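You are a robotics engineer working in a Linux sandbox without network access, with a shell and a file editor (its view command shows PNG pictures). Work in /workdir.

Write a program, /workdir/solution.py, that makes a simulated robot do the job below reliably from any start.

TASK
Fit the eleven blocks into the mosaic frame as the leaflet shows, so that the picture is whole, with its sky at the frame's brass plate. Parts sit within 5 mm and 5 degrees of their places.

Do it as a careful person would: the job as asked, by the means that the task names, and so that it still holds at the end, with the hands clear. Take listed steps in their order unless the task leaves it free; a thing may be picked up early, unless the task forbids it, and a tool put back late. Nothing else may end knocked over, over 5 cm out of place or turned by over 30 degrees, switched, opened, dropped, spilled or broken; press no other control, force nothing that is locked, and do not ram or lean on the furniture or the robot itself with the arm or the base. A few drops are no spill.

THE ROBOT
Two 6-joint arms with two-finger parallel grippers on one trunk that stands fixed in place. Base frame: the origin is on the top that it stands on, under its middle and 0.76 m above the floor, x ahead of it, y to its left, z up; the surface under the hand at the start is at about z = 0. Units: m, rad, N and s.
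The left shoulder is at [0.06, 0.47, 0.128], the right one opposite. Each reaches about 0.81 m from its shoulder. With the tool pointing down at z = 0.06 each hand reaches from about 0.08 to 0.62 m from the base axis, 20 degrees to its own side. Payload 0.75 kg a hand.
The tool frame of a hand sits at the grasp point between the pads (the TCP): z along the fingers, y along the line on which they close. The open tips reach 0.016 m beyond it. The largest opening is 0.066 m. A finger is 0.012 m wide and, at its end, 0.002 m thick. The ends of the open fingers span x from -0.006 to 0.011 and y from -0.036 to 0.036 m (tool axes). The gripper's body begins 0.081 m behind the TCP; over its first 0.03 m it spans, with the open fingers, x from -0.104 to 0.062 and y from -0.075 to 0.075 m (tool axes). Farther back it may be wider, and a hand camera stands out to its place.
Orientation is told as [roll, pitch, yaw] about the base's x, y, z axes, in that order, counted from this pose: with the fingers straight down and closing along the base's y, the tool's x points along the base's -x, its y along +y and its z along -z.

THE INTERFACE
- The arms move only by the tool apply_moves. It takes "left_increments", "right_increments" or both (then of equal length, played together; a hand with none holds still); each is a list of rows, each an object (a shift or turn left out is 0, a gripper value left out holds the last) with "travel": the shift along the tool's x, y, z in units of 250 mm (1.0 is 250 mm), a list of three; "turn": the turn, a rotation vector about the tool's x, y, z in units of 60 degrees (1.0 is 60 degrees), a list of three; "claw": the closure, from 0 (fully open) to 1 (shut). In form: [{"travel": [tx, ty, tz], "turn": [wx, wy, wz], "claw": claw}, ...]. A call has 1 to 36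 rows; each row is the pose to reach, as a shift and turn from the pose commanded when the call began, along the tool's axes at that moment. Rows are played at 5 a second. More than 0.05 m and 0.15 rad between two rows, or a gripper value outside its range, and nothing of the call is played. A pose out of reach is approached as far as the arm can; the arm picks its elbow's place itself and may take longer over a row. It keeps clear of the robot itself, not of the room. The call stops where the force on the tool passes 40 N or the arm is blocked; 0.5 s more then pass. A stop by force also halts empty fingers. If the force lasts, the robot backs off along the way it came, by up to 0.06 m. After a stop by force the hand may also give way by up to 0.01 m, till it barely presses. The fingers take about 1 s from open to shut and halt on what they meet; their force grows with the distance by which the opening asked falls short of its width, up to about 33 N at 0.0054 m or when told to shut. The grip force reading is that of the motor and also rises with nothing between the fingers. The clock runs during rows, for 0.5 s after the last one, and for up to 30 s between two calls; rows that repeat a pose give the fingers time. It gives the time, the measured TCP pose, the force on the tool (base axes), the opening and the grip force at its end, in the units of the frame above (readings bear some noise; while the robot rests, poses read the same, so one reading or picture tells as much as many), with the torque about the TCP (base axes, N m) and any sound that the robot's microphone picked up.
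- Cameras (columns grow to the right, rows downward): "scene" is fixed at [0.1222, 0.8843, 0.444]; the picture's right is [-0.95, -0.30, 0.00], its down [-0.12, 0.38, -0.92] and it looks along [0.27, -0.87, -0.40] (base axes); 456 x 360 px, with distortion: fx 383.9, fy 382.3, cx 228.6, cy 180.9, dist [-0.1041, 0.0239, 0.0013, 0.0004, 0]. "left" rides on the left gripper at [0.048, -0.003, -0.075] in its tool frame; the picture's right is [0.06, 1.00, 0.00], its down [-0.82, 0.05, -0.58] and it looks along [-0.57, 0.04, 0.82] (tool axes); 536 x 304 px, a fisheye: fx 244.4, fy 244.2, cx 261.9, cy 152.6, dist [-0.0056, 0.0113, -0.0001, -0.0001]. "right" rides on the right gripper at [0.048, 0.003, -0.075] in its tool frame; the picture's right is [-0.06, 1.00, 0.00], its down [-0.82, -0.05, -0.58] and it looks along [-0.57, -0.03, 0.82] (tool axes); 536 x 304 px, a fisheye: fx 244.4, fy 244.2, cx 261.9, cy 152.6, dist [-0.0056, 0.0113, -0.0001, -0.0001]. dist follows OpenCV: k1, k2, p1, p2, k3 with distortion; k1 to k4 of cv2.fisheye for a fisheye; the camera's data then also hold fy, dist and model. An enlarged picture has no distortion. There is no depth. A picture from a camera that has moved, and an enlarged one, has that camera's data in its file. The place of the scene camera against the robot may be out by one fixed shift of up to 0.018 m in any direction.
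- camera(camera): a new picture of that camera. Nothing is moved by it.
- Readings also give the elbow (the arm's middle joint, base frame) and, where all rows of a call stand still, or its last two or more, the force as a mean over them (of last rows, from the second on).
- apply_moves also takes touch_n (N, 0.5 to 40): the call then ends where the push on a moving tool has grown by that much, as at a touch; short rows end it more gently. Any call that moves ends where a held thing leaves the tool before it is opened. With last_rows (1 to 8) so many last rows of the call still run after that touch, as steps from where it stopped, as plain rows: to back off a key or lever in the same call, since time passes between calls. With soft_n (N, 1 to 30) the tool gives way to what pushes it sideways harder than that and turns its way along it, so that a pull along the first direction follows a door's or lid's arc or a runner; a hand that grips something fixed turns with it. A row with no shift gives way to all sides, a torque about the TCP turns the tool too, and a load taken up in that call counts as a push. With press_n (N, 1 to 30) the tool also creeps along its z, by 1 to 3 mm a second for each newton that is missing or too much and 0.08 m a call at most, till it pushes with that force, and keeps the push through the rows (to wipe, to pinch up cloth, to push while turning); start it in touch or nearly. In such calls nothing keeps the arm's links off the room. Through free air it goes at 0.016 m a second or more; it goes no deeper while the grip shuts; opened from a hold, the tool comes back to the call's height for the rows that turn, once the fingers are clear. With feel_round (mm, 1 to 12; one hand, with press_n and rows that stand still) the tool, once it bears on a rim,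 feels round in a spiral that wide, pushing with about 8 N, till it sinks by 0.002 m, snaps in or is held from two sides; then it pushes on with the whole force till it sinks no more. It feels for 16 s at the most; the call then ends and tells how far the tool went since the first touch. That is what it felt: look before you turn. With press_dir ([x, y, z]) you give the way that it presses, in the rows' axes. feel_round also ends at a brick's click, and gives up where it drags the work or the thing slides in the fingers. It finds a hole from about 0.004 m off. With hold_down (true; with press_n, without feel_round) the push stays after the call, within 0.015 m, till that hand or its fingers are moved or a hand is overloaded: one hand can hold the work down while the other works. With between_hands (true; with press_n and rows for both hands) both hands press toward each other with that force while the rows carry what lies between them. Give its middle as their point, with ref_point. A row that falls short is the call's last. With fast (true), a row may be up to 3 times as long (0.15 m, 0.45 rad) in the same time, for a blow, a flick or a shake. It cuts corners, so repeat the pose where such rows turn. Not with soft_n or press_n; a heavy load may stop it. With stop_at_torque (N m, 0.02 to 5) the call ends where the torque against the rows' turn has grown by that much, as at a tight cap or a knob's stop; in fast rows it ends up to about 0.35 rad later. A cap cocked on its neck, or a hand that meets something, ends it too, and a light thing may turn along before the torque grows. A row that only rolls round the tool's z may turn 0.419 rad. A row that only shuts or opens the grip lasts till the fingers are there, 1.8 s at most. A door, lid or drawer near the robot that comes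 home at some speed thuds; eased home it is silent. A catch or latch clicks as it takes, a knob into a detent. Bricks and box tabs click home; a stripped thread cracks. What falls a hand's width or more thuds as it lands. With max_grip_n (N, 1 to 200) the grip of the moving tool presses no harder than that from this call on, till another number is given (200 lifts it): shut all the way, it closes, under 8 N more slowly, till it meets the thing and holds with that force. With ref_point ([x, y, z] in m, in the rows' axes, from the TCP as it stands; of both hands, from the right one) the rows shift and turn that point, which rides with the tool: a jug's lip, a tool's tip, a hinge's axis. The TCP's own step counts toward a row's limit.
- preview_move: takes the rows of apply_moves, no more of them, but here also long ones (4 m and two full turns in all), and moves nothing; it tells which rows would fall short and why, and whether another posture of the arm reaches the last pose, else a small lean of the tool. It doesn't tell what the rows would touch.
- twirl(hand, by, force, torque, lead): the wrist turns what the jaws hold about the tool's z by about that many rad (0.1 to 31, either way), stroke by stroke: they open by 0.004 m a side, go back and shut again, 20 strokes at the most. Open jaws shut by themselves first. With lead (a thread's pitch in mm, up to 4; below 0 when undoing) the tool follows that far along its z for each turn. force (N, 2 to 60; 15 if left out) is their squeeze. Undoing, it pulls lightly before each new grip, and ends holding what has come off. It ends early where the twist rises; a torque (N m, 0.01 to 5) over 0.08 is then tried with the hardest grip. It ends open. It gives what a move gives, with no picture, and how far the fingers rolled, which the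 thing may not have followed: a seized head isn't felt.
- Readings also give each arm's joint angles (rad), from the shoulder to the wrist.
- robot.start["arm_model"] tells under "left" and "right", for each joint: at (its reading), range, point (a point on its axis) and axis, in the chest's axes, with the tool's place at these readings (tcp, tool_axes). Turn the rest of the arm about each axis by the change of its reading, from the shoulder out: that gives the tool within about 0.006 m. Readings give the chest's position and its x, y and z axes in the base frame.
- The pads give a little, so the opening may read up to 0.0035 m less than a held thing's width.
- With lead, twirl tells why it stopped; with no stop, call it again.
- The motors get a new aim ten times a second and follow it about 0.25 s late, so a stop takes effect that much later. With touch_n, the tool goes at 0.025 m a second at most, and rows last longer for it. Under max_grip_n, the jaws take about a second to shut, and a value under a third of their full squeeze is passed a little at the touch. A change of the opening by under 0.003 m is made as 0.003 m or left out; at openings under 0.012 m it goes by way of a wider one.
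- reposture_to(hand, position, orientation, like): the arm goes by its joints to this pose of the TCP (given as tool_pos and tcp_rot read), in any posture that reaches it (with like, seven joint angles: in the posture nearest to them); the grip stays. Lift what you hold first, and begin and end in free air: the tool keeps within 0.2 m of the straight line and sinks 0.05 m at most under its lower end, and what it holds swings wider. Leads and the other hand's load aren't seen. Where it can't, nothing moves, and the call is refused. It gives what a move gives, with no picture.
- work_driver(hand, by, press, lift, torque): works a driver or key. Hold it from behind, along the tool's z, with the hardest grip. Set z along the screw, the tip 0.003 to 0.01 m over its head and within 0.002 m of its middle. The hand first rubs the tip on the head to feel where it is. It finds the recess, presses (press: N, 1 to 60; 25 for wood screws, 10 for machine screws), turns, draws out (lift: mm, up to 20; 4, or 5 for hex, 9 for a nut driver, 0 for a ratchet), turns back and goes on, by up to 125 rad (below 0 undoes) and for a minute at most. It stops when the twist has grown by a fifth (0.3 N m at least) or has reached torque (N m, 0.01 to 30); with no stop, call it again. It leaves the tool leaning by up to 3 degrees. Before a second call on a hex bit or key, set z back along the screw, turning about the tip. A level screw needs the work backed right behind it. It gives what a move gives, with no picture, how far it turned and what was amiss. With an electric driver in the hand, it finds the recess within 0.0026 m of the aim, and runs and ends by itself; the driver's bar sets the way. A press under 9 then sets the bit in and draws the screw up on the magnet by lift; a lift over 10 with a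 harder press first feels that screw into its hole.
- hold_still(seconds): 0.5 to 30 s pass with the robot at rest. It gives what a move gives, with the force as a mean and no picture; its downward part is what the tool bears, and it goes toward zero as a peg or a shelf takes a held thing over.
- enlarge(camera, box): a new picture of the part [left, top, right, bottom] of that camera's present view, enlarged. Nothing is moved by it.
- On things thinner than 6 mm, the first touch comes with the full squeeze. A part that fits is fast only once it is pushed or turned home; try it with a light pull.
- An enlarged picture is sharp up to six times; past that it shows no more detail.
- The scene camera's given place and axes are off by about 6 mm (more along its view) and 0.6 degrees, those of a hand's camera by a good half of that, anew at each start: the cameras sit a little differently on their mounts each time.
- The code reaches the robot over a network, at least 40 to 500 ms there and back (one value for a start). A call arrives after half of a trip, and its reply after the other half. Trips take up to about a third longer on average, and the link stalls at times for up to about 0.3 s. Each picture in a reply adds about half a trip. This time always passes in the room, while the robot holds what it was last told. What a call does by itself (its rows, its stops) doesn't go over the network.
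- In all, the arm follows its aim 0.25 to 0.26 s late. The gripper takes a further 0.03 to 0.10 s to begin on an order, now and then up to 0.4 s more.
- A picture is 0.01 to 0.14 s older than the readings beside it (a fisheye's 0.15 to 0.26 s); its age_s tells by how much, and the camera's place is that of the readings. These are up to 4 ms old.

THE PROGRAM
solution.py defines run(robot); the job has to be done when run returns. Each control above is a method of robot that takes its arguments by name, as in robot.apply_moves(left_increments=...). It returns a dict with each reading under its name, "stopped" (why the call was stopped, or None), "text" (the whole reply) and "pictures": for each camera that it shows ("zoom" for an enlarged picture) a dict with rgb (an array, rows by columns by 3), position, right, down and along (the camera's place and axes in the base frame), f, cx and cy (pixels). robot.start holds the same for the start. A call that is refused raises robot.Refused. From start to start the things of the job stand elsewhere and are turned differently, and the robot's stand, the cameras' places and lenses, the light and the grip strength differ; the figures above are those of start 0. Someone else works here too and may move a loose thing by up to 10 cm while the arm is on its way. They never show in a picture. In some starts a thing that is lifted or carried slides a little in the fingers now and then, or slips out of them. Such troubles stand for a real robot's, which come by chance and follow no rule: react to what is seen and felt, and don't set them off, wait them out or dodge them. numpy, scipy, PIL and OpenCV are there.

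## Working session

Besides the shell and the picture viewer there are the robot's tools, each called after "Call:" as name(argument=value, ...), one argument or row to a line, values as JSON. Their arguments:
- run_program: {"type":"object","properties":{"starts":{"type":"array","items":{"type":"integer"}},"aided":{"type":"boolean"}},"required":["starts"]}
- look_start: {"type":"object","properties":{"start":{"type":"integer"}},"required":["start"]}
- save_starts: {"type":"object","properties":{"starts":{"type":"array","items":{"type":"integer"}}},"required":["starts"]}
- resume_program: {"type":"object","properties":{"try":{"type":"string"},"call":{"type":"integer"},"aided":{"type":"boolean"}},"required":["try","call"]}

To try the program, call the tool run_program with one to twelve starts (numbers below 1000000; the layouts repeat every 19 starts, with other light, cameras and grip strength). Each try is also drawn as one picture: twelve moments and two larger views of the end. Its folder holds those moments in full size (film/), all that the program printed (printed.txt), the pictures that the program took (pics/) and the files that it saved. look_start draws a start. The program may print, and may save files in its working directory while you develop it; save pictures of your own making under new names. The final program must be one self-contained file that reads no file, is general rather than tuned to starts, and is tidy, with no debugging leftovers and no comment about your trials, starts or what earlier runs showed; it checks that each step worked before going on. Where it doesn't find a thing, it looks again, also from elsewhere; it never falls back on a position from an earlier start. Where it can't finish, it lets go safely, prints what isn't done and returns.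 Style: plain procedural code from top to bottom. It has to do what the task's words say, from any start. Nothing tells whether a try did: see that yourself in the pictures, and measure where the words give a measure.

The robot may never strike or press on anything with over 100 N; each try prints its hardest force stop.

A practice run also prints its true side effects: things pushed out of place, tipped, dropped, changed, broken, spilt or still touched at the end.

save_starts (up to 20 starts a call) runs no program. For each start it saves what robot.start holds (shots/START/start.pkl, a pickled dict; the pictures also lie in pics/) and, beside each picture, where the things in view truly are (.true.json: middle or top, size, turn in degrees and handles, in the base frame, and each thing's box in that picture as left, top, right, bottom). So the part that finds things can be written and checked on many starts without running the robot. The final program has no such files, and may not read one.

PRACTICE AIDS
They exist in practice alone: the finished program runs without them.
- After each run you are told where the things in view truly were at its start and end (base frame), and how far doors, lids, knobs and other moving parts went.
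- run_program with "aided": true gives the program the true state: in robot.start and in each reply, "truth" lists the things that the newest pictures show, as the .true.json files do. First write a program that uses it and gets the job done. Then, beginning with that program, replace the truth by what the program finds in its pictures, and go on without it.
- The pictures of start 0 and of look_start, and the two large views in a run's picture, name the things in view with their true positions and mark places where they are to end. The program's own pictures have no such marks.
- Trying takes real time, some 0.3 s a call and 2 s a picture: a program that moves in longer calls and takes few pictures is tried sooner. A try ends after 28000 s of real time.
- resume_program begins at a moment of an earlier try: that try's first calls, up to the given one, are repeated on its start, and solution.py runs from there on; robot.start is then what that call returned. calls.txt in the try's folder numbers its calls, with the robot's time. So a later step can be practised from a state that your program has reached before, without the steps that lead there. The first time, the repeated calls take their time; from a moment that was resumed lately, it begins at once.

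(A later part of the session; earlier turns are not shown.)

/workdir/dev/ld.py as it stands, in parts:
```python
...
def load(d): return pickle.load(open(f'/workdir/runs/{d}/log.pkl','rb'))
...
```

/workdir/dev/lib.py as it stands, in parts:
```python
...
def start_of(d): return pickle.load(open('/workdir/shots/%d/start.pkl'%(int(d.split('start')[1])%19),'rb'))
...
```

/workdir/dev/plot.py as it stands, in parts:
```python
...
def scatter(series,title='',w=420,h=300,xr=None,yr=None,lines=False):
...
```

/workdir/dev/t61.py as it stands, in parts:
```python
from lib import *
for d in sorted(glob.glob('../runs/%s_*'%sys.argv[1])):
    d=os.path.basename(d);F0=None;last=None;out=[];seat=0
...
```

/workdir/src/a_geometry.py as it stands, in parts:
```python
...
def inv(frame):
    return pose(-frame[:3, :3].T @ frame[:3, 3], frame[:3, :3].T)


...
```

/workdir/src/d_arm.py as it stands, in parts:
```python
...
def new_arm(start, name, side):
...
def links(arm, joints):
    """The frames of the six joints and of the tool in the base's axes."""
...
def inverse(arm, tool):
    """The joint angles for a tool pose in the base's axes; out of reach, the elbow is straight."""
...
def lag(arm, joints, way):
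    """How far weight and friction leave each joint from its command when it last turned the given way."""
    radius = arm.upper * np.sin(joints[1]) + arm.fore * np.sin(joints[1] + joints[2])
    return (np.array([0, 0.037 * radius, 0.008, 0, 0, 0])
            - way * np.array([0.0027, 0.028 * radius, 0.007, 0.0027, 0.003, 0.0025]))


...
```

```bash
cd /workdir/dev; cat > t62.py <<'E'
from lib import *
np.set_printoptions(linewidth=200,suppress=True,precision=1)
for d in sorted(sum([glob.glob('../runs/%s_*'%a) for a in sys.argv[1:]],[])):
    d=os.path.basename(d);L=load(d);st=start_of(d)
    for name,side in (('left',1),('right',-1)):
        arm=new_arm(st,name,side);M=[e for e in L if e['tag']=='move' and e['hand']==name]
        rows=[[] for _ in range(6)]
        for a,b in zip(M,M[1:]):
            dq=b['joints']-a['joints'];res=b['joints']-b['command']-lag(arm,b['joints'],np.zeros(6))
            if np.abs(dq).max()>.03: continue
            for j in range(6):
                if abs(dq[j])>.002 and np.sign(dq[j])==b['way'][j]: rows[j].append(-res[j]*np.sign(dq[j])*1000)
        print(d,'%5s'%name,*['%5.1f/%3.1f(%2d)'%(np.median(r),np.subtract(*np.percentile(r,[75,25]))/1.35,len(r)) if r else '   -   ' for r in rows])
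    del L
E
python3 t62.py 050 049; python3 - <<'E'
from lib import *
np.set_printoptions(linewidth=200,suppress=True,precision=1)
d='050_start464';L=load(d);c=0;prev=None
for e in L:
    if e['tag']=='view': c=e['call']
    elif e['tag']=='move':
        c+=1
        if 358<c<395: print(c,'dcmd',(e['command']-prev['command'])*1000,'dq',(e['joints']-prev['joints'])*1000,'q-cmd',(e['joints']-e['command'])*1000,e['force'])
        prev=e
print(prev['joints'])
E
```

```text
049_start400  left   8.7/3.8( 8)  12.2/3.0(56)  10.1/4.3( 6)   2.0/3.2(29)   2.6/2.6(41)   1.4/2.2(46)
049_start400 right   3.2/1.6(18)  12.7/4.8(63)   7.1/4.5( 6)   1.9/2.4(46)   1.4/3.8(70)   1.7/3.1(61)
049_start419  left   5.5/2.6(19)  13.0/3.6(72)  11.2/5.9( 8)   1.6/2.4(53)   2.7/5.0(81)   1.9/3.4(59)
049_start419 right   3.3/3.4(18)  11.9/5.4(60)  13.7/0.7( 2)   3.0/4.2(57)   1.7/4.3(55)   2.3/3.7(48)
049_start437  left   5.0/1.9(15)  12.5/3.7(56)   9.5/6.2( 7)   2.3/2.4(51)   2.9/4.6(57)   1.8/3.2(52)
049_start437 right   5.1/5.2(15)  12.8/4.6(61)   5.7/11.8( 6)   2.5/2.3(55)   2.5/4.9(79)   2.3/3.5(55)
049_start438  left   7.5/3.4( 8)  12.5/3.9(54)   5.5/13.5( 7)   2.3/2.5(31)   3.4/4.8(50)   2.4/2.7(32)
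049_start438 right   3.6/2.0(17)  13.2/4.9(67)   4.8/6.7( 7)   2.4/3.0(52)   2.3/5.3(74)   1.2/2.8(63)
049_start440  left   4.4/4.3( 9)  11.6/5.2(65)  11.2/1.4(11)   1.7/2.4(47)   2.6/3.9(63)   2.4/3.6(61)
049_start440 right   3.1/2.0(16)  13.8/4.0(72)   2.5/4.8( 9)   2.2/3.0(62)   2.1/3.7(69)   1.8/3.7(62)
049_start442  left   5.4/2.1( 9)  13.6/2.6(63)   8.9/4.7( 5)   1.3/2.3(39)   2.6/3.4(63)   1.6/2.8(51)
049_start442 right   3.2/2.4(14)  12.5/2.8(66)   6.4/2.1( 9)   2.4/3.3(54)   2.6/3.9(78)   1.6/2.7(56)
049_start444  left   3.1/1.7(15)  14.3/3.6(53)  12.5/11.5( 5)   1.1/3.2(50)   2.5/2.9(64)   1.7/3.8(54)
049_start444 right   4.1/2.4(19)  14.2/4.8(92)   7.6/7.7(10)   2.1/3.1(65)   2.3/4.0(91)   1.6/3.0(76)
049_start445  left   7.5/5.7(11)  12.5/3.7(46)   5.6/3.5( 3)   2.0/3.3(37)   1.7/3.3(46)   1.3/3.5(36)
049_start445 right   3.0/5.6( 8)  13.1/3.3(71)   5.3/7.4( 9)   1.2/2.6(40)   2.5/2.9(62)   1.7/4.0(45)
049_start450  left   7.3/3.9(21)  13.3/5.1(57)  12.5/15.5( 4)   1.8/2.9(40)  -0.5/11.7(38)   4.2/4.0(48)
049_start450 right   3.6/2.5(26)  11.2/4.1(67)   7.3/5.1( 7)   2.7/3.4(56)   2.7/4.0(78)   1.3/3.9(68)
049_start451  left   6.4/4.5(13)  14.5/3.4(42)   7.1/0.0( 1)   3.5/4.0(36)   3.3/6.0(53)   2.1/3.1(40)
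049_start451 right   2.7/2.1(30)  13.3/3.5(116)  11.1/5.3(39)   1.9/3.1(85)   3.9/6.4(140)   1.2/3.1(86)
049_start452  left   5.6/1.1(11)  16.0/5.7(23)   8.7/2.5( 4)   2.9/3.3(37)   1.6/2.7(28)   3.6/4.3(37)
049_start452 right   3.8/3.4(30)  11.7/3.9(98)   9.7/8.3( 6)   2.6/2.9(60)   2.6/3.8(99)   1.8/3.7(83)
049_start455  left   6.1/2.9( 8)  13.3/3.6(39)   9.4/1.6( 5)   1.0/2.2(30)   1.4/4.4(35)   0.8/2.9(31)
049_start455 right   2.7/4.1(12)  12.6/3.0(84)   9.1/4.4( 6)   2.1/2.4(54)   2.3/4.2(77)   1.3/3.5(48)
050_start444  left   2.3/2.7(15)  13.6/3.3(55)   9.2/10.3( 6)   2.0/3.1(38)   2.5/3.9(53)   2.2/3.7(46)
050_start444 right   2.9/1.9(19)  12.5/3.8(77)   9.2/4.8( 3)   2.5/2.3(60)   2.5/2.6(62)   1.5/4.2(61)
050_start445  left   7.1/3.6( 7)  10.2/6.3(44)  13.8/5.4( 4)   1.7/3.2(37)   1.7/3.8(46)   1.6/3.4(38)
050_start445 right   2.3/2.2(12)  12.6/3.8(69)   6.5/6.5( 7)   1.1/2.8(32)   1.8/3.9(58)   1.9/2.6(35)
050_start451  left   5.0/2.5(18)  13.6/2.7(51)   4.1/9.4( 2)   3.3/3.7(36)   3.3/4.3(69)   3.5/2.7(45)
050_start451 right   2.4/2.6(19)  12.2/4.1(74)   5.5/4.4(12)   1.9/2.8(45)   2.3/4.2(64)   0.8/3.3(56)
050_start460  left   3.1/2.8(14)  12.4/4.1(65)   6.6/3.3( 8)   1.5/2.7(36)   1.8/3.3(67)   0.9/2.2(57)
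050_start460 right   2.8/1.6(14)  13.3/3.5(73)   8.7/1.5( 4)   2.1/2.0(64)   1.8/3.8(73)   1.1/2.9(54)
050_start461  left   6.2/3.9(13)  11.7/3.5(48)  14.2/0.7( 3)   1.1/2.8(46)   3.8/3.3(57)   1.4/4.1(59)
050_start461 right   2.6/2.0(18)  10.8/6.2(63)  11.4/5.7( 6)   1.7/2.4(55)   2.9/5.5(72)   1.3/3.0(65)
050_start462  left   6.2/1.9(10)  10.1/5.3(26)   7.1/5.4( 7)   2.8/3.3(32)  -0.6/4.6(37)   1.4/2.9(36)
050_start462 right   3.1/2.3(23)  13.0/2.7(96)   9.9/4.0( 7)   2.4/2.9(53)   2.8/3.4(82)   1.8/3.1(71)
050_start464  left   8.8/1.9(27)  11.5/7.4(53)  -0.3/3.2( 3)   2.3/3.0(56)   0.8/3.7(67)   3.4/4.6(71)
050_start464 right   3.3/3.6(15)  10.9/4.7(75)   9.6/6.4(10)   1.3/2.8(54)   2.7/3.8(79)   2.1/3.8(61)
050_start465  left   4.9/1.5(19)  13.1/3.9(49)   5.6/5.7( 4)   5.5/4.9(54)   3.0/2.9(57)   4.4/3.8(69)
050_start465 right   2.9/2.2(11)  12.6/3.2(69)   6.1/4.2( 4)   1.9/2.5(42)   2.3/3.2(66)   1.8/3.6(39)
050_start466  left   5.6/8.1( 8)  12.7/4.1(27)   6.9/0.0( 1)   1.2/2.3(27)   1.9/3.4(32)   1.4/3.6(25)
050_start466 right   3.5/1.8(16)  11.5/3.6(84)   9.5/5.2( 7)   1.5/2.5(60)   2.3/4.3(95)   1.3/3.2(82)
050_start467  left   3.5/2.7(17)  14.0/4.7(62)   9.1/0.3( 2)   1.0/2.8(52)   2.2/3.3(57)   1.6/3.0(56)
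050_start467 right   3.0/1.9(14)  12.1/4.2(74)   9.7/8.9(11)   1.3/2.8(41)   2.6/5.9(74)   1.6/4.5(45)
050_start468  left   4.9/6.0( 5)  11.9/4.1(31)   9.6/0.0( 1)   1.9/2.4(21)   2.2/3.5(33)   2.1/2.8(27)
050_start468 right   2.9/1.4(14)  12.0/3.3(77)   9.3/3.2( 8)   1.9/2.2(45)   4.0/3.8(79)   2.7/4.3(60)
050_start472  left   7.9/6.0(13)  13.9/4.8(48)   6.1/5.2( 5)   1.9/3.5(42)   1.6/5.5(49)   1.3/3.7(41)
050_start472 right   3.9/1.9(13)  12.1/4.5(64)  12.6/0.0( 1)   1.9/2.6(58)   0.9/3.9(59)   1.5/2.9(47)
359 dcmd [0. 0. 0. 0. 0. 0.] dq [ 0.1 -0.3  1.2  0.  -0.9  0.1] q-cmd [ 8.   2.4 17.6 -4.6 -8.7  1.3] [1.6, -2.5, 2.5]
361 dcmd [ -2.2   7.6  14.6  -2.1 -30.2 -33.6] dq [  0.2  14.4   0.1  -0.6 -16.1 -25.8] q-cmd [10.5  9.3  3.1 -3.2  5.3  9.1] [-0.5, 2.0, 1.5]
362 dcmd [ 1.4 -3.2 -4.9 -3.2  5.3  1. ] dq [ 0.1  2.4 -2.6 -0.3  4.7 -1.9] q-cmd [ 9.2 14.8  5.4 -0.3  4.7  6.2] [-4.4, 10.8, -1.2]
363 dcmd [ -1.9 -23.1  -2.6  -0.3   4.7   1.1] dq [-2.8 -0.7  0.6 -0.8 -1.7 -2.7] q-cmd [ 8.3 37.1  8.6 -0.8 -1.7  2.5] [3.3, -7.1, -1.8]
364 dcmd [-1.2  0.1  0.6 10.5 -1.7 -4.9] dq [-0.2 -0.  -0.5  9.3 -3.3 -1.6] q-cmd [ 9.3 37.   7.5 -1.9 -3.3  5.8] [8.2, -16.1, -1.0]
366 dcmd [-3.6  5.1  8.1  0.2 -2.5 -1.2] dq [-4.4 -1.1  7.  -2.1  4.7 -2.1] q-cmd [ 8.5 30.8  6.4 -4.2  4.   4.8] [-1.5, 2.7, -2.9]
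367 dcmd [  8.5  -6.9  -1.6 -11.9  -4.7  10.1] dq [ 0.4  0.4 -1.1 -4.6 -5.  -0.9] q-cmd [ 0.4 38.1  6.9  3.2  3.7 -6.1] [4.3, -10.9, -1.5]
368 dcmd [ 0.4 41.4 -1.1 -0.9  3.7  2. ] dq [ 2.7  7.1 -3.5 -5.8  0.9  8.6] q-cmd [ 2.7  3.7  4.5 -1.7  0.9  0.5] [-1.3, 1.6, 6.0]
369 dcmd [ 2.7 -8.7 -3.5 -6.6  6.7  0.5] dq [-0.1  0.3 -0.9  0.3  3.7  5.9] q-cmd [-0.1 12.8  7.1  5.2 -2.1  5.9] [-1.7, 3.4, 1.4]
370 dcmd [-0.1  0.3 -0.9 -1.8 -2.1 -3.2] dq [ 0.2 -1.2  2.3 -0.8 -2.9 -0.7] q-cmd [ 0.2 11.2 10.3  6.2 -2.9  8.5] [-4.7, 11.8, -1.3]
371 dcmd [ -8.4  14.8   2.3  21.   -2.9 -10.1] dq [ -5.    5.   -7.4  12.    5.1 -10.8] q-cmd [ 3.6  1.4  0.6 -2.7  5.1  7.7] [-5.7, 12.4, 4.8]
372 dcmd [ 3.6  4.7 -7.4 -7.6 10.4  3.1] dq [ 2.7  0.8 -1.5 -5.4  0.8  2.5] q-cmd [ 2.7 -2.4  6.5 -0.6 -4.6  7.1] [-3.5, 4.9, 7.0]
373 dcmd [  1.6 -28.6  44.9   8.4 -54.1   2.7] dq [ -0.1 -15.1  30.    4.3 -36.1   1. ] q-cmd [ 1.  11.1 -8.4 -4.6 13.4  5.3] [-4.9, 9.8, 2.8]
375 dcmd [  5.9 -42.2 -89.8   0.5  98.6  12.2] dq [ 12.6  -0.3 -92.3   0.1  98.6  14.1] q-cmd [  7.7  53.1 -10.9  -5.   13.4   7.2] [-0.7, -1.3, -5.5]
377 dcmd [ -24.1  -33.5  120.2   39.8 -114.   -15.3] dq [ -25.8  -42.   121.8   43.4 -118.   -15.2] q-cmd [ 6.  44.6 -9.2 -1.4  9.3  7.3] [6.5, -16.8, 0.7]
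379 dcmd [ -3.3  52.4 -10.9   0.3  -3.1 -33.3] dq [  0.3  17.1   4.4   0.3  -9.3 -34.1] q-cmd [ 9.6  9.2  6.  -1.4  3.2  6.5] [-2.3, 5.2, 1.2]
380 dcmd [  9.6 -29.3  -2.  -19.3   3.2  14.1] dq [  3.6  -0.4 -10.9 -14.3   8.7   8.9] q-cmd [ 3.6 38.2 -2.9  3.5  8.7  1.3] [-2.0, 5.0, -5.1]
381 dcmd [ -7.9  36.2 -10.9  17.7  15.1 -11. ] dq [-0.5  9.9 -0.3  7.9  4.7 -2.5] q-cmd [11.  11.8  7.7 -6.3 -1.7  9.7] [-2.8, 6.9, 0.2]
382 dcmd [ -0.6 -30.1  -0.3  -6.3  -1.7   2.5] dq [-2.4 -1.4 -1.9 -1.8  4.2 -3.8] q-cmd [ 9.2 40.5  6.1 -1.8  4.2  3.4] [4.3, -12.0, -3.7]
384 dcmd [-0.2  9.9  3.7 -1.1 -9.7 -3.8] dq [  0.4  -1.9   0.6  -2.2 -12.9   1. ] q-cmd [ 9.8 28.7  3.  -3.   1.1  8.2] [5.5, -12.0, 0.1]
385 dcmd [  9.8   1.4  -5.  -19.8  10.7  14.9] dq [  5.8  -0.1  -0.1 -15.5  11.   10.6] q-cmd [ 5.8 27.1  7.9  1.3  1.4  3.8] [-1.8, 2.3, -3.4]
386 dcmd [-2.2 -0.1 -0.1  1.3 -5.9 -3.9] dq [-0.1 -2.1  1.1 -5.  -8.9  0.9] q-cmd [ 7.9 25.2  9.1 -5.  -1.7  8.6] [4.2, -11.4, 0.6]
387 dcmd [ -9.2  29.3   1.1  20.5   4.4 -13. ] dq [ -5.4   1.8   7.4  21.6  -1.9 -11.8] q-cmd [11.8 -2.3 15.4 -3.9 -7.9  9.8] [-0.4, 1.1, 2.5]
388 dcmd [ 11.8 -14.6   7.4 -22.4 -13.4  16.9] dq [  5.8  -0.1   0.8 -15.5  -3.8   8.8] q-cmd [ 5.8 12.2  8.8  3.1  1.7  1.7] [-0.3, -2.0, 3.3]
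389 dcmd [-3.  -0.1  0.8  3.1  1.7 -5.2] dq [ 0.1  0.5 -1.2 -0.   0.7  0.1] q-cmd [ 8.9 12.8  6.8 -0.   0.7  7. ] [-1.4, 3.3, 1.3]
390 dcmd [-2.   0.5 -1.2 -0.   0.7 -2.3] dq [ 0.4  0.8 -1.6 -1.9  1.4  0.8] q-cmd [11.3 13.1  6.4 -1.9  1.4 10.1] [-0.2, 0.1, 3.1]
391 dcmd [ -8.6  16.6  -1.6  18.8   1.4 -12. ] dq [ -8.3   3.1  -2.1  18.4  -1.9 -15.9] q-cmd [11.6 -0.3  5.9 -2.3 -1.9  6.2] [-4.7, 10.4, 5.1]
392 dcmd [ 3.8  1.  -2.1 -2.3  6.4  6.2] dq [ 0.1  0.6 -1.  -0.   0.5  0.1] q-cmd [ 7.9 -0.7  7.  -0.  -7.9  0.1] [-2.3, 4.3, 6.8]
393 dcmd [  5.  -26.3  40.9   4.3 -51.6   0.1] dq [  0.4 -25.8  46.3   1.2 -43.5   3.2] q-cmd [ 3.2 -0.2 12.3 -3.2  0.2  3.3] [-5.2, 13.2, 3.8]
[-0.3 -0.2  1.8 -0.   1.5 -0.3]
```

```bash
cd /workdir/dev; cat plot.py; cat > t63.py <<'E'
from lib import *
rows=[]
for n,d in enumerate(sorted(sum([glob.glob('../runs/%s_*'%a) for a in sys.argv[1:]],[]))):
    d=os.path.basename(d);L=load(d);st=start_of(d)
    for name,side in (('left',1),('right',-1)):
        arm=new_arm(st,name,side);M=[e for e in L if e['tag']=='move' and e['hand']==name]
        for a,b in zip(M,M[1:]):
            if b['stopped'] or a['stopped']: continue
            dq=b['joints']-a['joints'];res=b['joints']-b['command']
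            rows.append(np.r_[n,side,b['tool'][2,3],b['width'],b['joints'],dq,res,b['way'],lag(arm,b['joints'],np.zeros(6))])
    del L
np.save('lag.npy',np.array(rows))
E
python3 t63.py 047 049 050; sed -n 1,75p ../src/d_arm.py
```

```text
import numpy as np,cv2
COL=[(220,0,0),(0,130,0),(0,0,230),(200,130,0),(160,0,160),(0,160,160),(90,90,90),(0,0,0)]
def scatter(series,title='',w=420,h=300,xr=None,yr=None,lines=False):
    im=np.full((h,w,3),255,np.uint8)
    X=np.concatenate([np.asarray(s[0],float) for s in series]);Y=np.concatenate([np.asarray(s[1],float) for s in series])
    xr=xr or (X.min(),X.max()+1e-9);yr=yr or (Y.min(),Y.max()+1e-9)
    def P(x,y):return int(35+(x-xr[0])/(xr[1]-xr[0])*(w-45)),int(h-20-(y-yr[0])/(yr[1]-yr[0])*(h-40))
    def ticks(r):
        s=10**np.floor(np.log10((r[1]-r[0])/4));s*=[k for k in (1,2,5,10) if (r[1]-r[0])/(s*k)<10][0]
        return np.arange(np.ceil(r[0]/s),np.floor(r[1]/s)+1)*s
    for x in ticks(xr):cv2.line(im,P(x,yr[0]),P(x,yr[1]),(150,)*3 if x==0 else (225,)*3);cv2.putText(im,'%g'%round(x,6),(P(x,0)[0]-10,h-5),0,.35,(0,0,0))
    for y in ticks(yr):cv2.line(im,P(xr[0],y),P(xr[1],y),(150,)*3 if y==0 else (225,)*3);cv2.putText(im,'%g'%round(y,6),(2,P(0,y)[1]+4),0,.35,(0,0,0))
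    for s,c in zip(series,COL*5):
        pts=[P(x,y) for x,y in zip(*s)]
        for p in pts:cv2.circle(im,p,2,c,-1)
        if lines:cv2.polylines(im,[np.int32(pts)],False,c)
    cv2.putText(im,title,(40,14),0,.45,(0,0,0));return im
# ---------------------------------------------------------------- the arms

DOWN = np.diag([-1.0, 1.0, -1.0])
TIP = np.array([3.7, 0, 16.4]) * MM
WIDEST = 0.066
EMPTY = 0.012  # fingers that are closer than this hold no block
# The joints are waist, shoulder, elbow, forearm, wrist and roll; all at 0, the arm points straight up.
AXES = (2, 1, 1, 2, 1, 2)
LOWEST = np.array([-1.31, -1.0, 0.42, -1.9, 0.3, -2.99])
HIGHEST = np.array([1.31, 1.35, 2.7, 1.9, 2.15, 2.99])
SCATTER = np.array([0.0015, 0.0025, 0.005, 0.0015, 0.0022, 0.0015])  # of a joint's small steps
JOINT_SETS = np.array(list(np.ndindex(2, 2, 2, 2, 2, 2)))


class Setback(Exception):
    """A step did not work out."""


def read_tool(reply, name):
    return pose(reply[name + "_tool_pos"], Rotation.from_euler("xyz", reply[name + "_tcp_rot"]).as_matrix() @ DOWN)


def read_camera(picture):
    axes = np.array([picture["right"], picture["down"], picture["along"]]).T
    return pose(picture["position"], Rotation.from_matrix(axes).as_matrix())


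def new_arm(start, name, side):
    model, tool = start["arm_model"][name], read_tool(start, name)
    shoulder, elbow, wrist = np.array(model["point"])[[1, 3, 5]]
    upper, fore, hand = np.linalg.norm([elbow - shoulder, wrist - elbow, model["tcp"] - wrist], axis=1)
    mount = inv(tool) @ read_camera(start["pictures"][name])
    arm = SimpleNamespace(name=name, side=side, shoulder=shoulder + start["chest position"], upper=upper, fore=fore,
                          hand=hand, told_mount=mount, mount=mount, offsets=np.zeros(6), fix=np.zeros(6),
                          width=start[name + "_width"], way=np.zeros(6), stuck=np.zeros(6), held=None, hold=None,
                          astray=False)
    arm.joints = arm.command = inverse(arm, tool)
    return arm


def links(arm, joints):
    """The frames of the six joints and of the tool in the base's axes."""
    frames, frame = [], pose(arm.shoulder)
    for angle, axis, length in zip(joints, AXES, (0, arm.upper, 0, arm.fore, 0, arm.hand)):
        frames.append(frame @ pose(turn=angle * np.eye(3)[axis]))
        frame = frames[-1] @ pose([0, 0, length])
    return frames + [frame]


def jacobian_of(arm, joints):
    *frames, tool = links(arm, joints)
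    axes = np.array([frame[:3, axis] for frame, axis in zip(frames, AXES)])
    return np.c_[np.cross(axes, [tool[:3, 3] - frame[:3, 3] for frame in frames]), axes].T


def inverse(arm, tool):
    """The joint angles for a tool pose in the base's axes; out of reach, the elbow is straight."""
    x, y, z = tool[:3, 3] - arm.hand * tool[:3, 2] - arm.shoulder
    bend = (x * x + y * y + z * z - arm.upper ** 2 - arm.fore ** 2) / (2 * arm.upper * arm.fore)
    waist, elbow = np.arctan2(y, x), np.arccos(np.clip(bend, -1, 1))
    inner = np.arctan2(arm.fore * np.sin(elbow), arm.upper + arm.fore * np.cos(elbow))
    shoulder = np.arctan2(np.hypot(x, y), z) - inner
    rest = rot([0, -shoulder - elbow, 0]) @ rot([0, 0, -waist]) @ tool[:3, :3]
    return np.array([waist, shoulder, elbow, np.arctan2(rest[1, 2], rest[0, 2]),
                     np.arccos(np.clip(rest[2, 2], -1, 1)), np.arctan2(rest[2, 1], -rest[2, 0])])


def wrapped(angle):
    return (angle + np.pi) % (2 * np.pi) - np.pi


def tool_of(job, arm, joints=None):
    """Where the tool truly is in the room at these joint readings, or now."""
    joints = arm.joints if joints is None else joints
    return nudged(inv(job.room) @ links(arm, joints + arm.offsets)[-1], arm.fix)
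```

```bash
cd /workdir/dev; cat > t64.py <<'E'
import numpy as np,cv2
from plot import scatter
R=np.load('lag.npy');n,side,z,w=R[:,:4].T;q,dq,res,way,l0=(R[:,4+6*i:10+6*i] for i in range(5))
ims=[]
for s in (1,-1):
    row=[]
    for j in (0,3,4,5):
        S=[]
        for sg in (1,-1):
            m=(side==s)&(dq[:,j]*sg>.003)&(way[:,j]==sg)&(z>.06)&(np.abs(dq).max(1)<.2)
            S.append((q[m,j],np.clip(res[m,j]*1000,-20,20)))
        row.append(scatter(S,'side %d joint %d'%(s,j),w=450,h=330,yr=(-20,20)))
    ims.append(np.hstack(row))
cv2.imwrite('../v/a.png',np.vstack(ims)[...,::-1])
E
python3 t64.py
```

```text
(no output)
```

View /workdir/v/a.png

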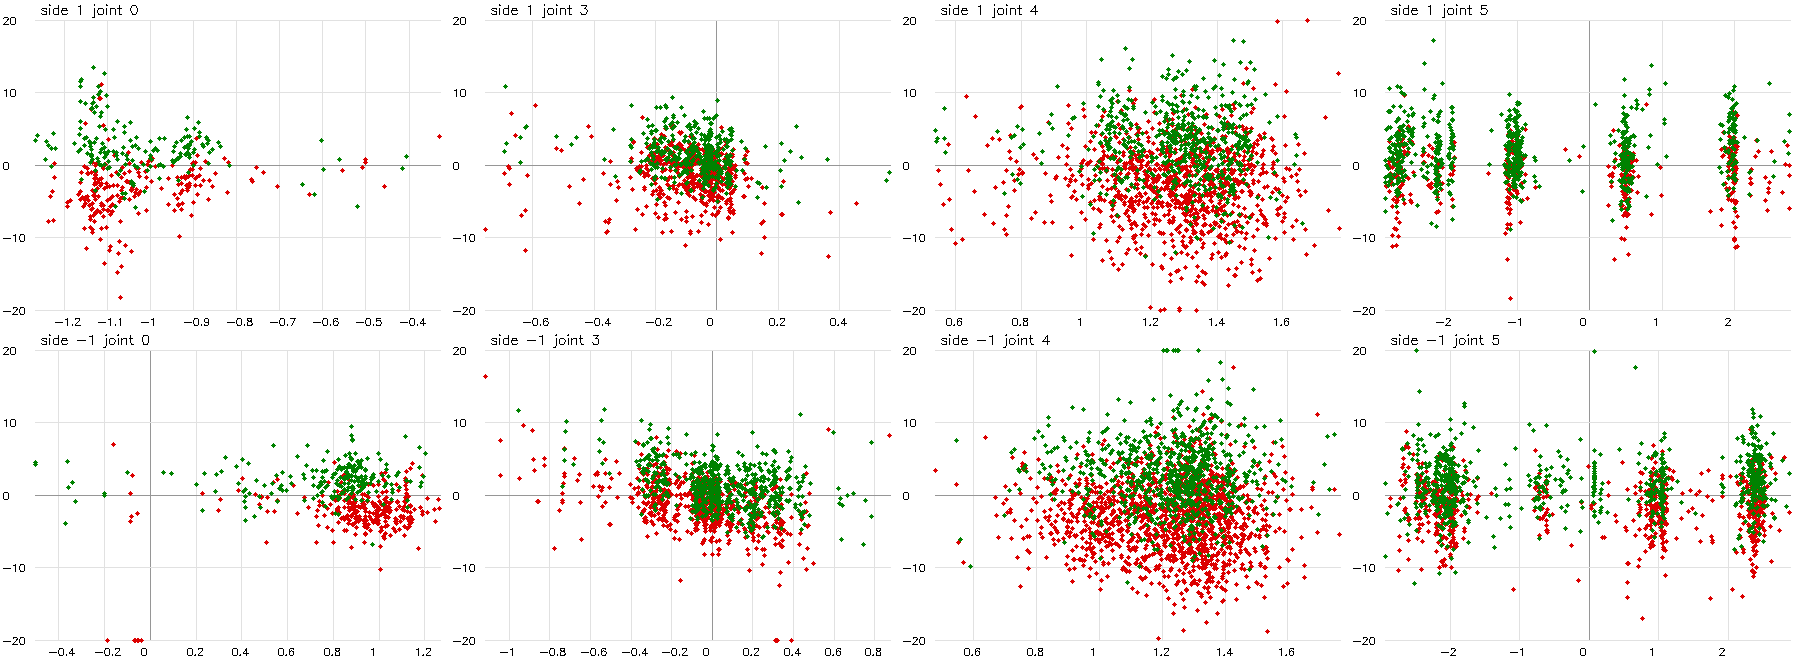

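```bash
cd /workdir/dev; cat > t65.py <<'E'
import numpy as np,cv2
from plot import scatter
R=np.load('lag.npy');n,side,z,w=R[:,:4].T;q,dq,res,way,l0=(R[:,4+6*i:10+6*i] for i in range(5))
ims=[]
def ser(x,m0):
    return [(x[m],np.clip(res[m,0]*1000,-20,20)) for m in [m0&(dq[:,0]*sg>.002)&(way[:,0]==sg) for sg in (1,-1)]]
for s in (1,-1):
    m=(side==s)&(z>.075)
    near=m&(np.abs(q[:,0])>1)
    ims.append(np.hstack([scatter(ser(x,mm),t,w=450,h=330,yr=(-20,20)) for x,mm,t in ((q[:,0],m,'q0'),(n,near,'run'),(np.minimum(z,.2),near,'z'),(q[:,5],near,'q5'))]))
m=(side==1)&(np.abs(q[:,0])>1)&(z>.075)
ims.append(np.hstack([scatter(ser(x,m),t,w=450,h=330,yr=(-20,20)) for x,t in ((q[:,1],'q1'),(w,'width'),(np.log10(np.abs(dq[:,0])+1e-4),'dq'),(q[:,3],'q3'))]))
cv2.imwrite('../v/a.png',np.vstack(ims)[...,::-1])
E
python3 t65.py
```

```text
(no output)
```

View /workdir/v/a.png

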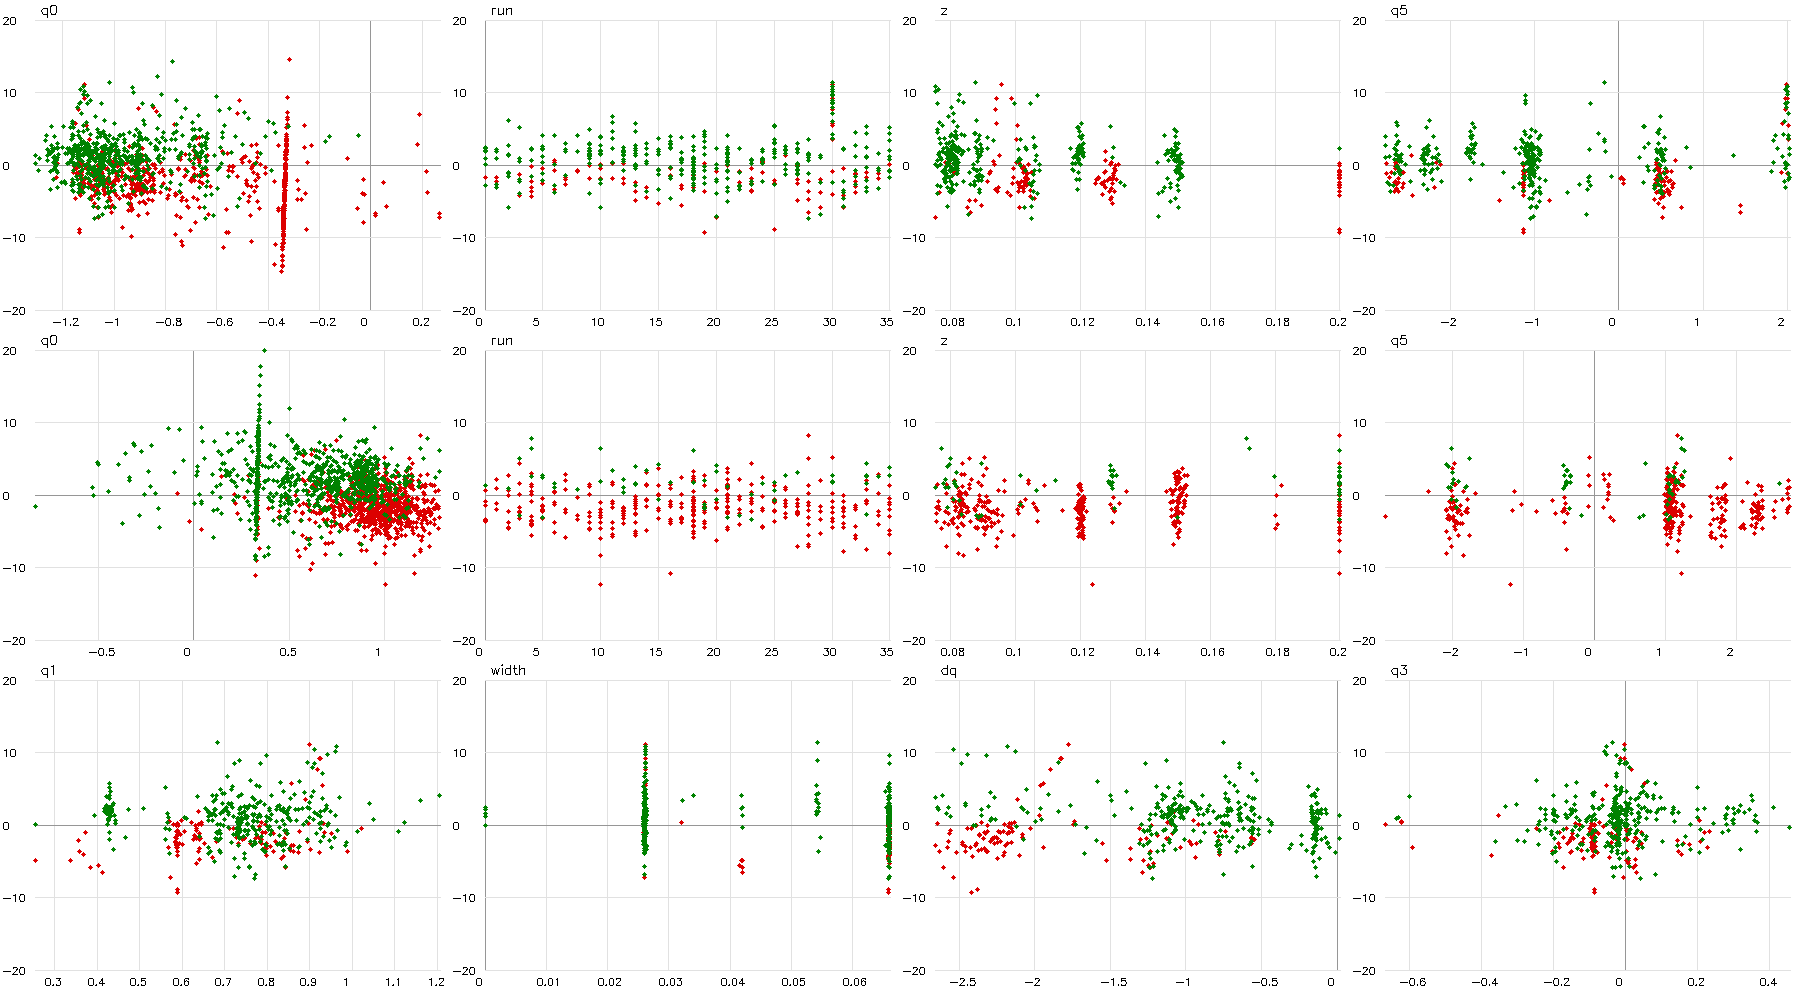

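```bash
cd /workdir/dev; python3 - <<'E'
from lib import *
np.set_printoptions(linewidth=200,suppress=True,precision=1)
d='050_start464';L=load(d);c=0;prev=None;arm=new_arm(start_of(d),'left',1)
for e in L:
    if e['tag']=='view': c=e['call']
    elif e['tag']=='move':
        c+=1
        if e['hand']!='left':continue
        r=e['joints']-e['command']-lag(arm,e['joints'],e['way'])
        if c<362 and (e['tool'][2,3]>.07 or c>340): print(c,'q0 %.2f z %.0f'%(e['joints'][0],e['tool'][2,3]*1000),r*1000,e['text'][:100])
E
sed -n 1,12p ../runs/050_start464/calls.txt | cut -c1-250; grep -n "reposture" ../runs/050_start464/calls.txt | cut -c1-200
```

```text
1 q0 -1.13 z 215 [-4.3 -3.1  6.1  1.6  3.9 -2.6] 
5 q0 -1.13 z 216 [ 1.8  4.2 -7.3 -3.4  6.9  2.9] 
7 q0 -1.20 z 132 [-5.1 -4.7  3.8  3.7 -4.5 -3.7] 
9 q0 -1.04 z 127 [-1.3  5.3 -0.6 -1.9 -1.5  0.8] 
11 q0 -0.33 z 222 [ 1.6 -7.5  2.5  1.3  1.3  1.5] 
25 q0 -0.90 z 239 [ 1.8 -6.3  7.7 -2.3 -1.3  2.8] 
27 q0 -0.64 z 238 [ 2.1  5.9  0.3 -6.1 -6.2  2.7] 
29 q0 -0.44 z 182 [  1.    3.2 -10.   -1.1   4.7  -1.5] 
31 q0 -0.33 z 220 [ 6.7  6.6 -2.5  1.2 -1.7  4.6] 
215 q0 -0.76 z 118 [ 6.2  8.1 -7.6  1.3  8.4  5.1] 
216 q0 -0.83 z 83 [ 9.6  7.8 -2.1 -3.1 -3.5  8. ] 
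231 q0 -1.02 z 87 [ 8.7  6.8 11.3  0.  -4.7  4.8] 
232 q0 -1.09 z 82 [ 6.2  3.2 -2.3  2.3  3.4 -0.3] 
234 q0 -1.10 z 71 [ 5.4  4.5 -2.3 -2.3  4.3  0.6] 
235 q0 -1.10 z 71 [ 3.9  3.7 -2.2  0.8  3.8  2.2] 
236 q0 -1.10 z 72 [ 5.5  4.  -0.1 -0.4 -0.1  2.3] 
252 q0 -1.09 z 72 [ 2.4 -0.2 11.5 -1.1 -9.3  2.6] 
253 q0 -1.09 z 92 [ 2.2  3.4  4.2 -1.8 -2.9  5.3] 
255 q0 -0.33 z 220 [ 5.4 10.   2.   4.1 -8.7  0.3] 
344 q0 -0.93 z 86 [ 8.   7.6 -8.3 -2.   4.1  2. ] 
346 q0 -0.91 z 52 [12.8  1.3  0.6 -0.5 -6.3 15.1] 
348 q0 -0.91 z 49 [11.1  4.9 -5.1 -2.3  2.3 12.2] 
349 q0 -0.91 z 49 [10.1  0.5 -0.1 -1.2 -4.4 10.6] 
350 q0 -0.91 z 48 [11.2  4.5  1.6  0.6 -3.   8.5] 
351 q0 -0.91 z 41 [10.7  2.1 -0.6 -0.4 -7.4  4.2] 
352 q0 -0.91 z 35 [ 5.9  6.8 -0.7  0.7 -2.1  5.6] 
353 q0 -0.91 z 36 [7.2 3.9 0.1 1.1 2.3 3.6] 
354 q0 -0.91 z 36 [ 9.8  2.6  0.9 -4.5  1.2 10.8] 
355 q0 -0.92 z 37 [ 5.6  3.2 -0.8  2.2  2.1 -0.5] 
356 q0 -0.92 z 60 [ 2.5  7.1 -1.3 -0.8 -1.3  2. ] 
358 q0 -1.14 z 80 [  5.2  -2.1  15.4  -1.9 -10.8   3.7] 
359 q0 -1.14 z 80 [  5.3  -2.4  16.6  -1.9 -11.7   3.8] 
361 q0 -1.14 z 72 [ 7.8  4.4 -4.9 -3.2  2.3  6.6] 
1 1.7 s reposture_to
2 3.2 s reposture_to
3 6.8 s apply_moves
4 6.8 s enlarge
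5 8.9 s apply_moves
6 9.0 s enlarge
7 13.7 s apply_moves
8 13.8 s enlarge
9 15.9 s apply_moves
10 16.0 s enlarge
11 20.4 s apply_moves
12 23.6 s apply_moves
1:1 1.7 s reposture_to
2:2 3.2 s reposture_to
118:118 187.5 s reposture_to
```

```bash
cd /workdir/dev; cat > t66.py <<'E'
from lib import *
np.set_printoptions(linewidth=200,suppress=True,precision=1)
for d in sorted(sum([glob.glob('../runs/%s_*'%a) for a in sys.argv[1:]],[])):
    d=os.path.basename(d);L=[e for e in load(d) if e['tag']=='move'];st=start_of(d)
    arms={n:new_arm(st,n,s) for n,s in (('left',1),('right',-1))}
    for n,arm in arms.items():
        # predicted: base-frame error of the command if a stop of the other arm resets it to the measured pose
        segs=[[None,[]]];last=None
        for e in L:
            if e['hand']==n:
                if e['stopped']: segs.append([None,[]]);last=None;continue
                last=e
                if e['tool'][2,3]>.075:
                    P=segs[-1][0]
                    pred=np.zeros(6) if P is None else inverse(arm,P@links(arm,e['command'])[-1])-e['command']
                    segs[-1][1].append(np.r_[e['joints']-e['command']-lag(arm,e['joints'],e['way']),pred])
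            elif e['stopped'] and last is not None:
                segs.append([links(arm,last['joints'])[-1]@inv(links(arm,last['command'])[-1]),[]])
        for P,r in segs:
            if len(r)>8 and (P is not None or len(sys.argv)==2): print(d,'%5s'%n,'after other stop' if P is not None else '                ',len(r),np.mean(r,0)[:6]*1000,np.mean(r,0)[6:]*1000 if P is not None else '')
E
python3 t66.py 050; python3 t66.py 047 049
```

```text
050_start444  left                  60 [-0.4  0.5  2.5  0.6 -1.6 -0.4] 
050_start444 right                  50 [ 0.5  2.7  4.7 -0.  -2.5  1.2] 
050_start445  left                  43 [-0.8  2.5 -1.2  0.7  1.9 -0.5] 
050_start445 right                  50 [-0.   1.5  2.9  0.1 -1.7  0.6] 
050_start451  left                  11 [ 0.6  6.2 -5.  -1.   4.1  1.5] 
050_start451  left after other stop 39 [ 0.8  0.1  8.6 -0.2  1.6  3.1] [  1.7   7.    6.7 -11.3   3.7   7.2]
050_start451 right                  13 [-0.3  3.8 -2.3  1.   0.9 -0.5] 
050_start451 right                  62 [ 0.1  2.   0.4 -0.5  0.2  0.9] 
050_start460  left                  45 [-0.8  0.4  2.5  0.2 -0.6 -1.3] 
050_start460  left                  19 [-0.5  1.5 -0.3 -0.8  0.2 -0.2] 
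050_start460 right                  49 [-0.1  2.8  2.7  0.1 -1.9  0.8] 
050_start461  left                  18 [-1.6  1.6  3.8 -0.2 -2.6 -1.6] 
050_start461  left after other stop 21 [-3.6 11.5 -8.6  0.6 -2.8 -2.6] [-3.3 20.5 -5.3 -5.5 -2.5 -0.4]
050_start461  left                  19 [-0.8 -1.2  3.1 -0.  -1.8 -0.5] 
050_start461 right                  46 [ 0.8  3.5  0.  -0.5  0.   1.4] 
050_start461 right                  14 [-0.3  1.   2.1 -0.4 -0.3 -0.3] 
050_start461 right                  10 [-0.9  0.4 -0.4  0.9 -0.2 -0.7] 
050_start462  left                  9 [-0.9 -0.8  4.1 -0.7 -1.8 -1.3] 
050_start462  left after other stop 28 [-3.9  6.  -2.   1.9 -1.7 -2.3] [ -0.3  15.6  -3.  -10.5  -0.3   1.4]
050_start462 right                  35 [-0.2  0.1  1.5  0.9 -0.4 -0.5] 
050_start462 right                  56 [ 0.6 -0.6  1.6 -0.7 -1.2  0.7] 
050_start464  left                  9 [ 0.5  0.4  0.  -0.8  0.2  0.8] 
050_start464  left after other stop 68 [ 6.9  4.9 -1.7 -1.2  0.6  3.6] [  5.8  15.3  17.5 -20.8 -10.6   7.2]
050_start464 right                  20 [ 0.1  1.7  4.8  1.1 -3.7 -0.3] 
050_start464 right                  46 [-0.2  3.8 -0.2 -0.5 -0.9 -0. ] 
050_start465  left                  17 [ 0.   2.2  0.2 -0.   0.8 -1.2] 
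050_start465  left after other stop 26 [-3.2  1.7  2.9 -3.6 -0.9  4. ] [ -1.    9.4  -0.7 -11.8  -0.7   6.1]
050_start465 right                  40 [-0.1  3.3  0.1  0.4  0.8  0.2] 
050_start465 right                  17 [ 0.1  1.5  0.  -0.5 -0.3  0.4] 
050_start466  left                  31 [-0.4  1.6  2.3  0.5  0.1 -0.3] 
050_start466 right                  65 [-0.6  2.1 -0.1  0.5  1.2 -0.4] 
050_start467  left                  38 [ 0.1  0.6  3.6 -0.2 -1.4  0.7] 
050_start467  left                  12 [ 0.1  1.4 -2.6 -0.4  2.6  1.3] 
050_start467 right                  64 [ 0.   1.5  3.7  0.2 -1.5  0.4] 
050_start468  left                  33 [-1.7  2.   0.4  0.8 -0.7 -1.6] 
050_start468 right                  77 [ 0.2  0.7  1.9  0.4 -1.1  0.5] 
050_start472  left                  56 [-0.5  2.   0.3  0.6  0.2 -1.3] 
050_start472 right                  53 [-1.   2.9  2.  -0.3 -1.3 -0.5] 
047_start393  left after other stop 42 [-1.5  5.6 -6.5 -1.4  0.1 -1.3] [ -0.8  15.9  -1.3 -12.3  -1.9   1.5]
047_start394  left after other stop 34 [-1.4  1.1  7.5 -1.9 -3.7  2.6] [ -2.    9.4   2.6 -10.9  -1.9   3.7]
047_start395 right after other stop 12 [ 3.   4.6 -1.7 -0.6 -0.8 -0.6] [ 0.6  8.3 -1.   5.6 -3.5 -2.1]
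047_start395 right after other stop 23 [ 2.7 12.4 -9.4  1.5 -2.   2.4] [ 0.2 16.6 -8.8  8.3 -0.7 -1.4]
047_start398 right after other stop 14 [ 1.2  2.2  3.3 -1.3 -2.7  0.4] [-1.   8.2  7.6  1.5 -5.1 -4.1]
047_start406 right after other stop 35 [ -0.2   3.5 -12.    0.5   4.4  -1. ] [ -0.1  17.4 -10.3   7.6   1.5  -3.9]
047_start425  left after other stop 39 [ 1.7  9.  -2.4  0.1 -4.6 -2.3] [  1.7  18.3  -1.  -10.2  -3.3  -0.2]
049_start450  left after other stop 39 [ -4.3   0.6  11.2   1.6 -11.8  -5. ] [ -5.6   9.3  14.3 -11.6 -10.   -0.2]
049_start451  left after other stop 60 [-0.1 -0.4  2.2 -2.1  3.9  2.3] [  2.4   8.1   3.2 -11.3   4.6   5.6]
049_start452  left after other stop 18 [-3.6  6.2  1.7  1.3 -0.8 -2.1] [-3.5 13.9  3.9 -4.4 -6.3  2. ]
```

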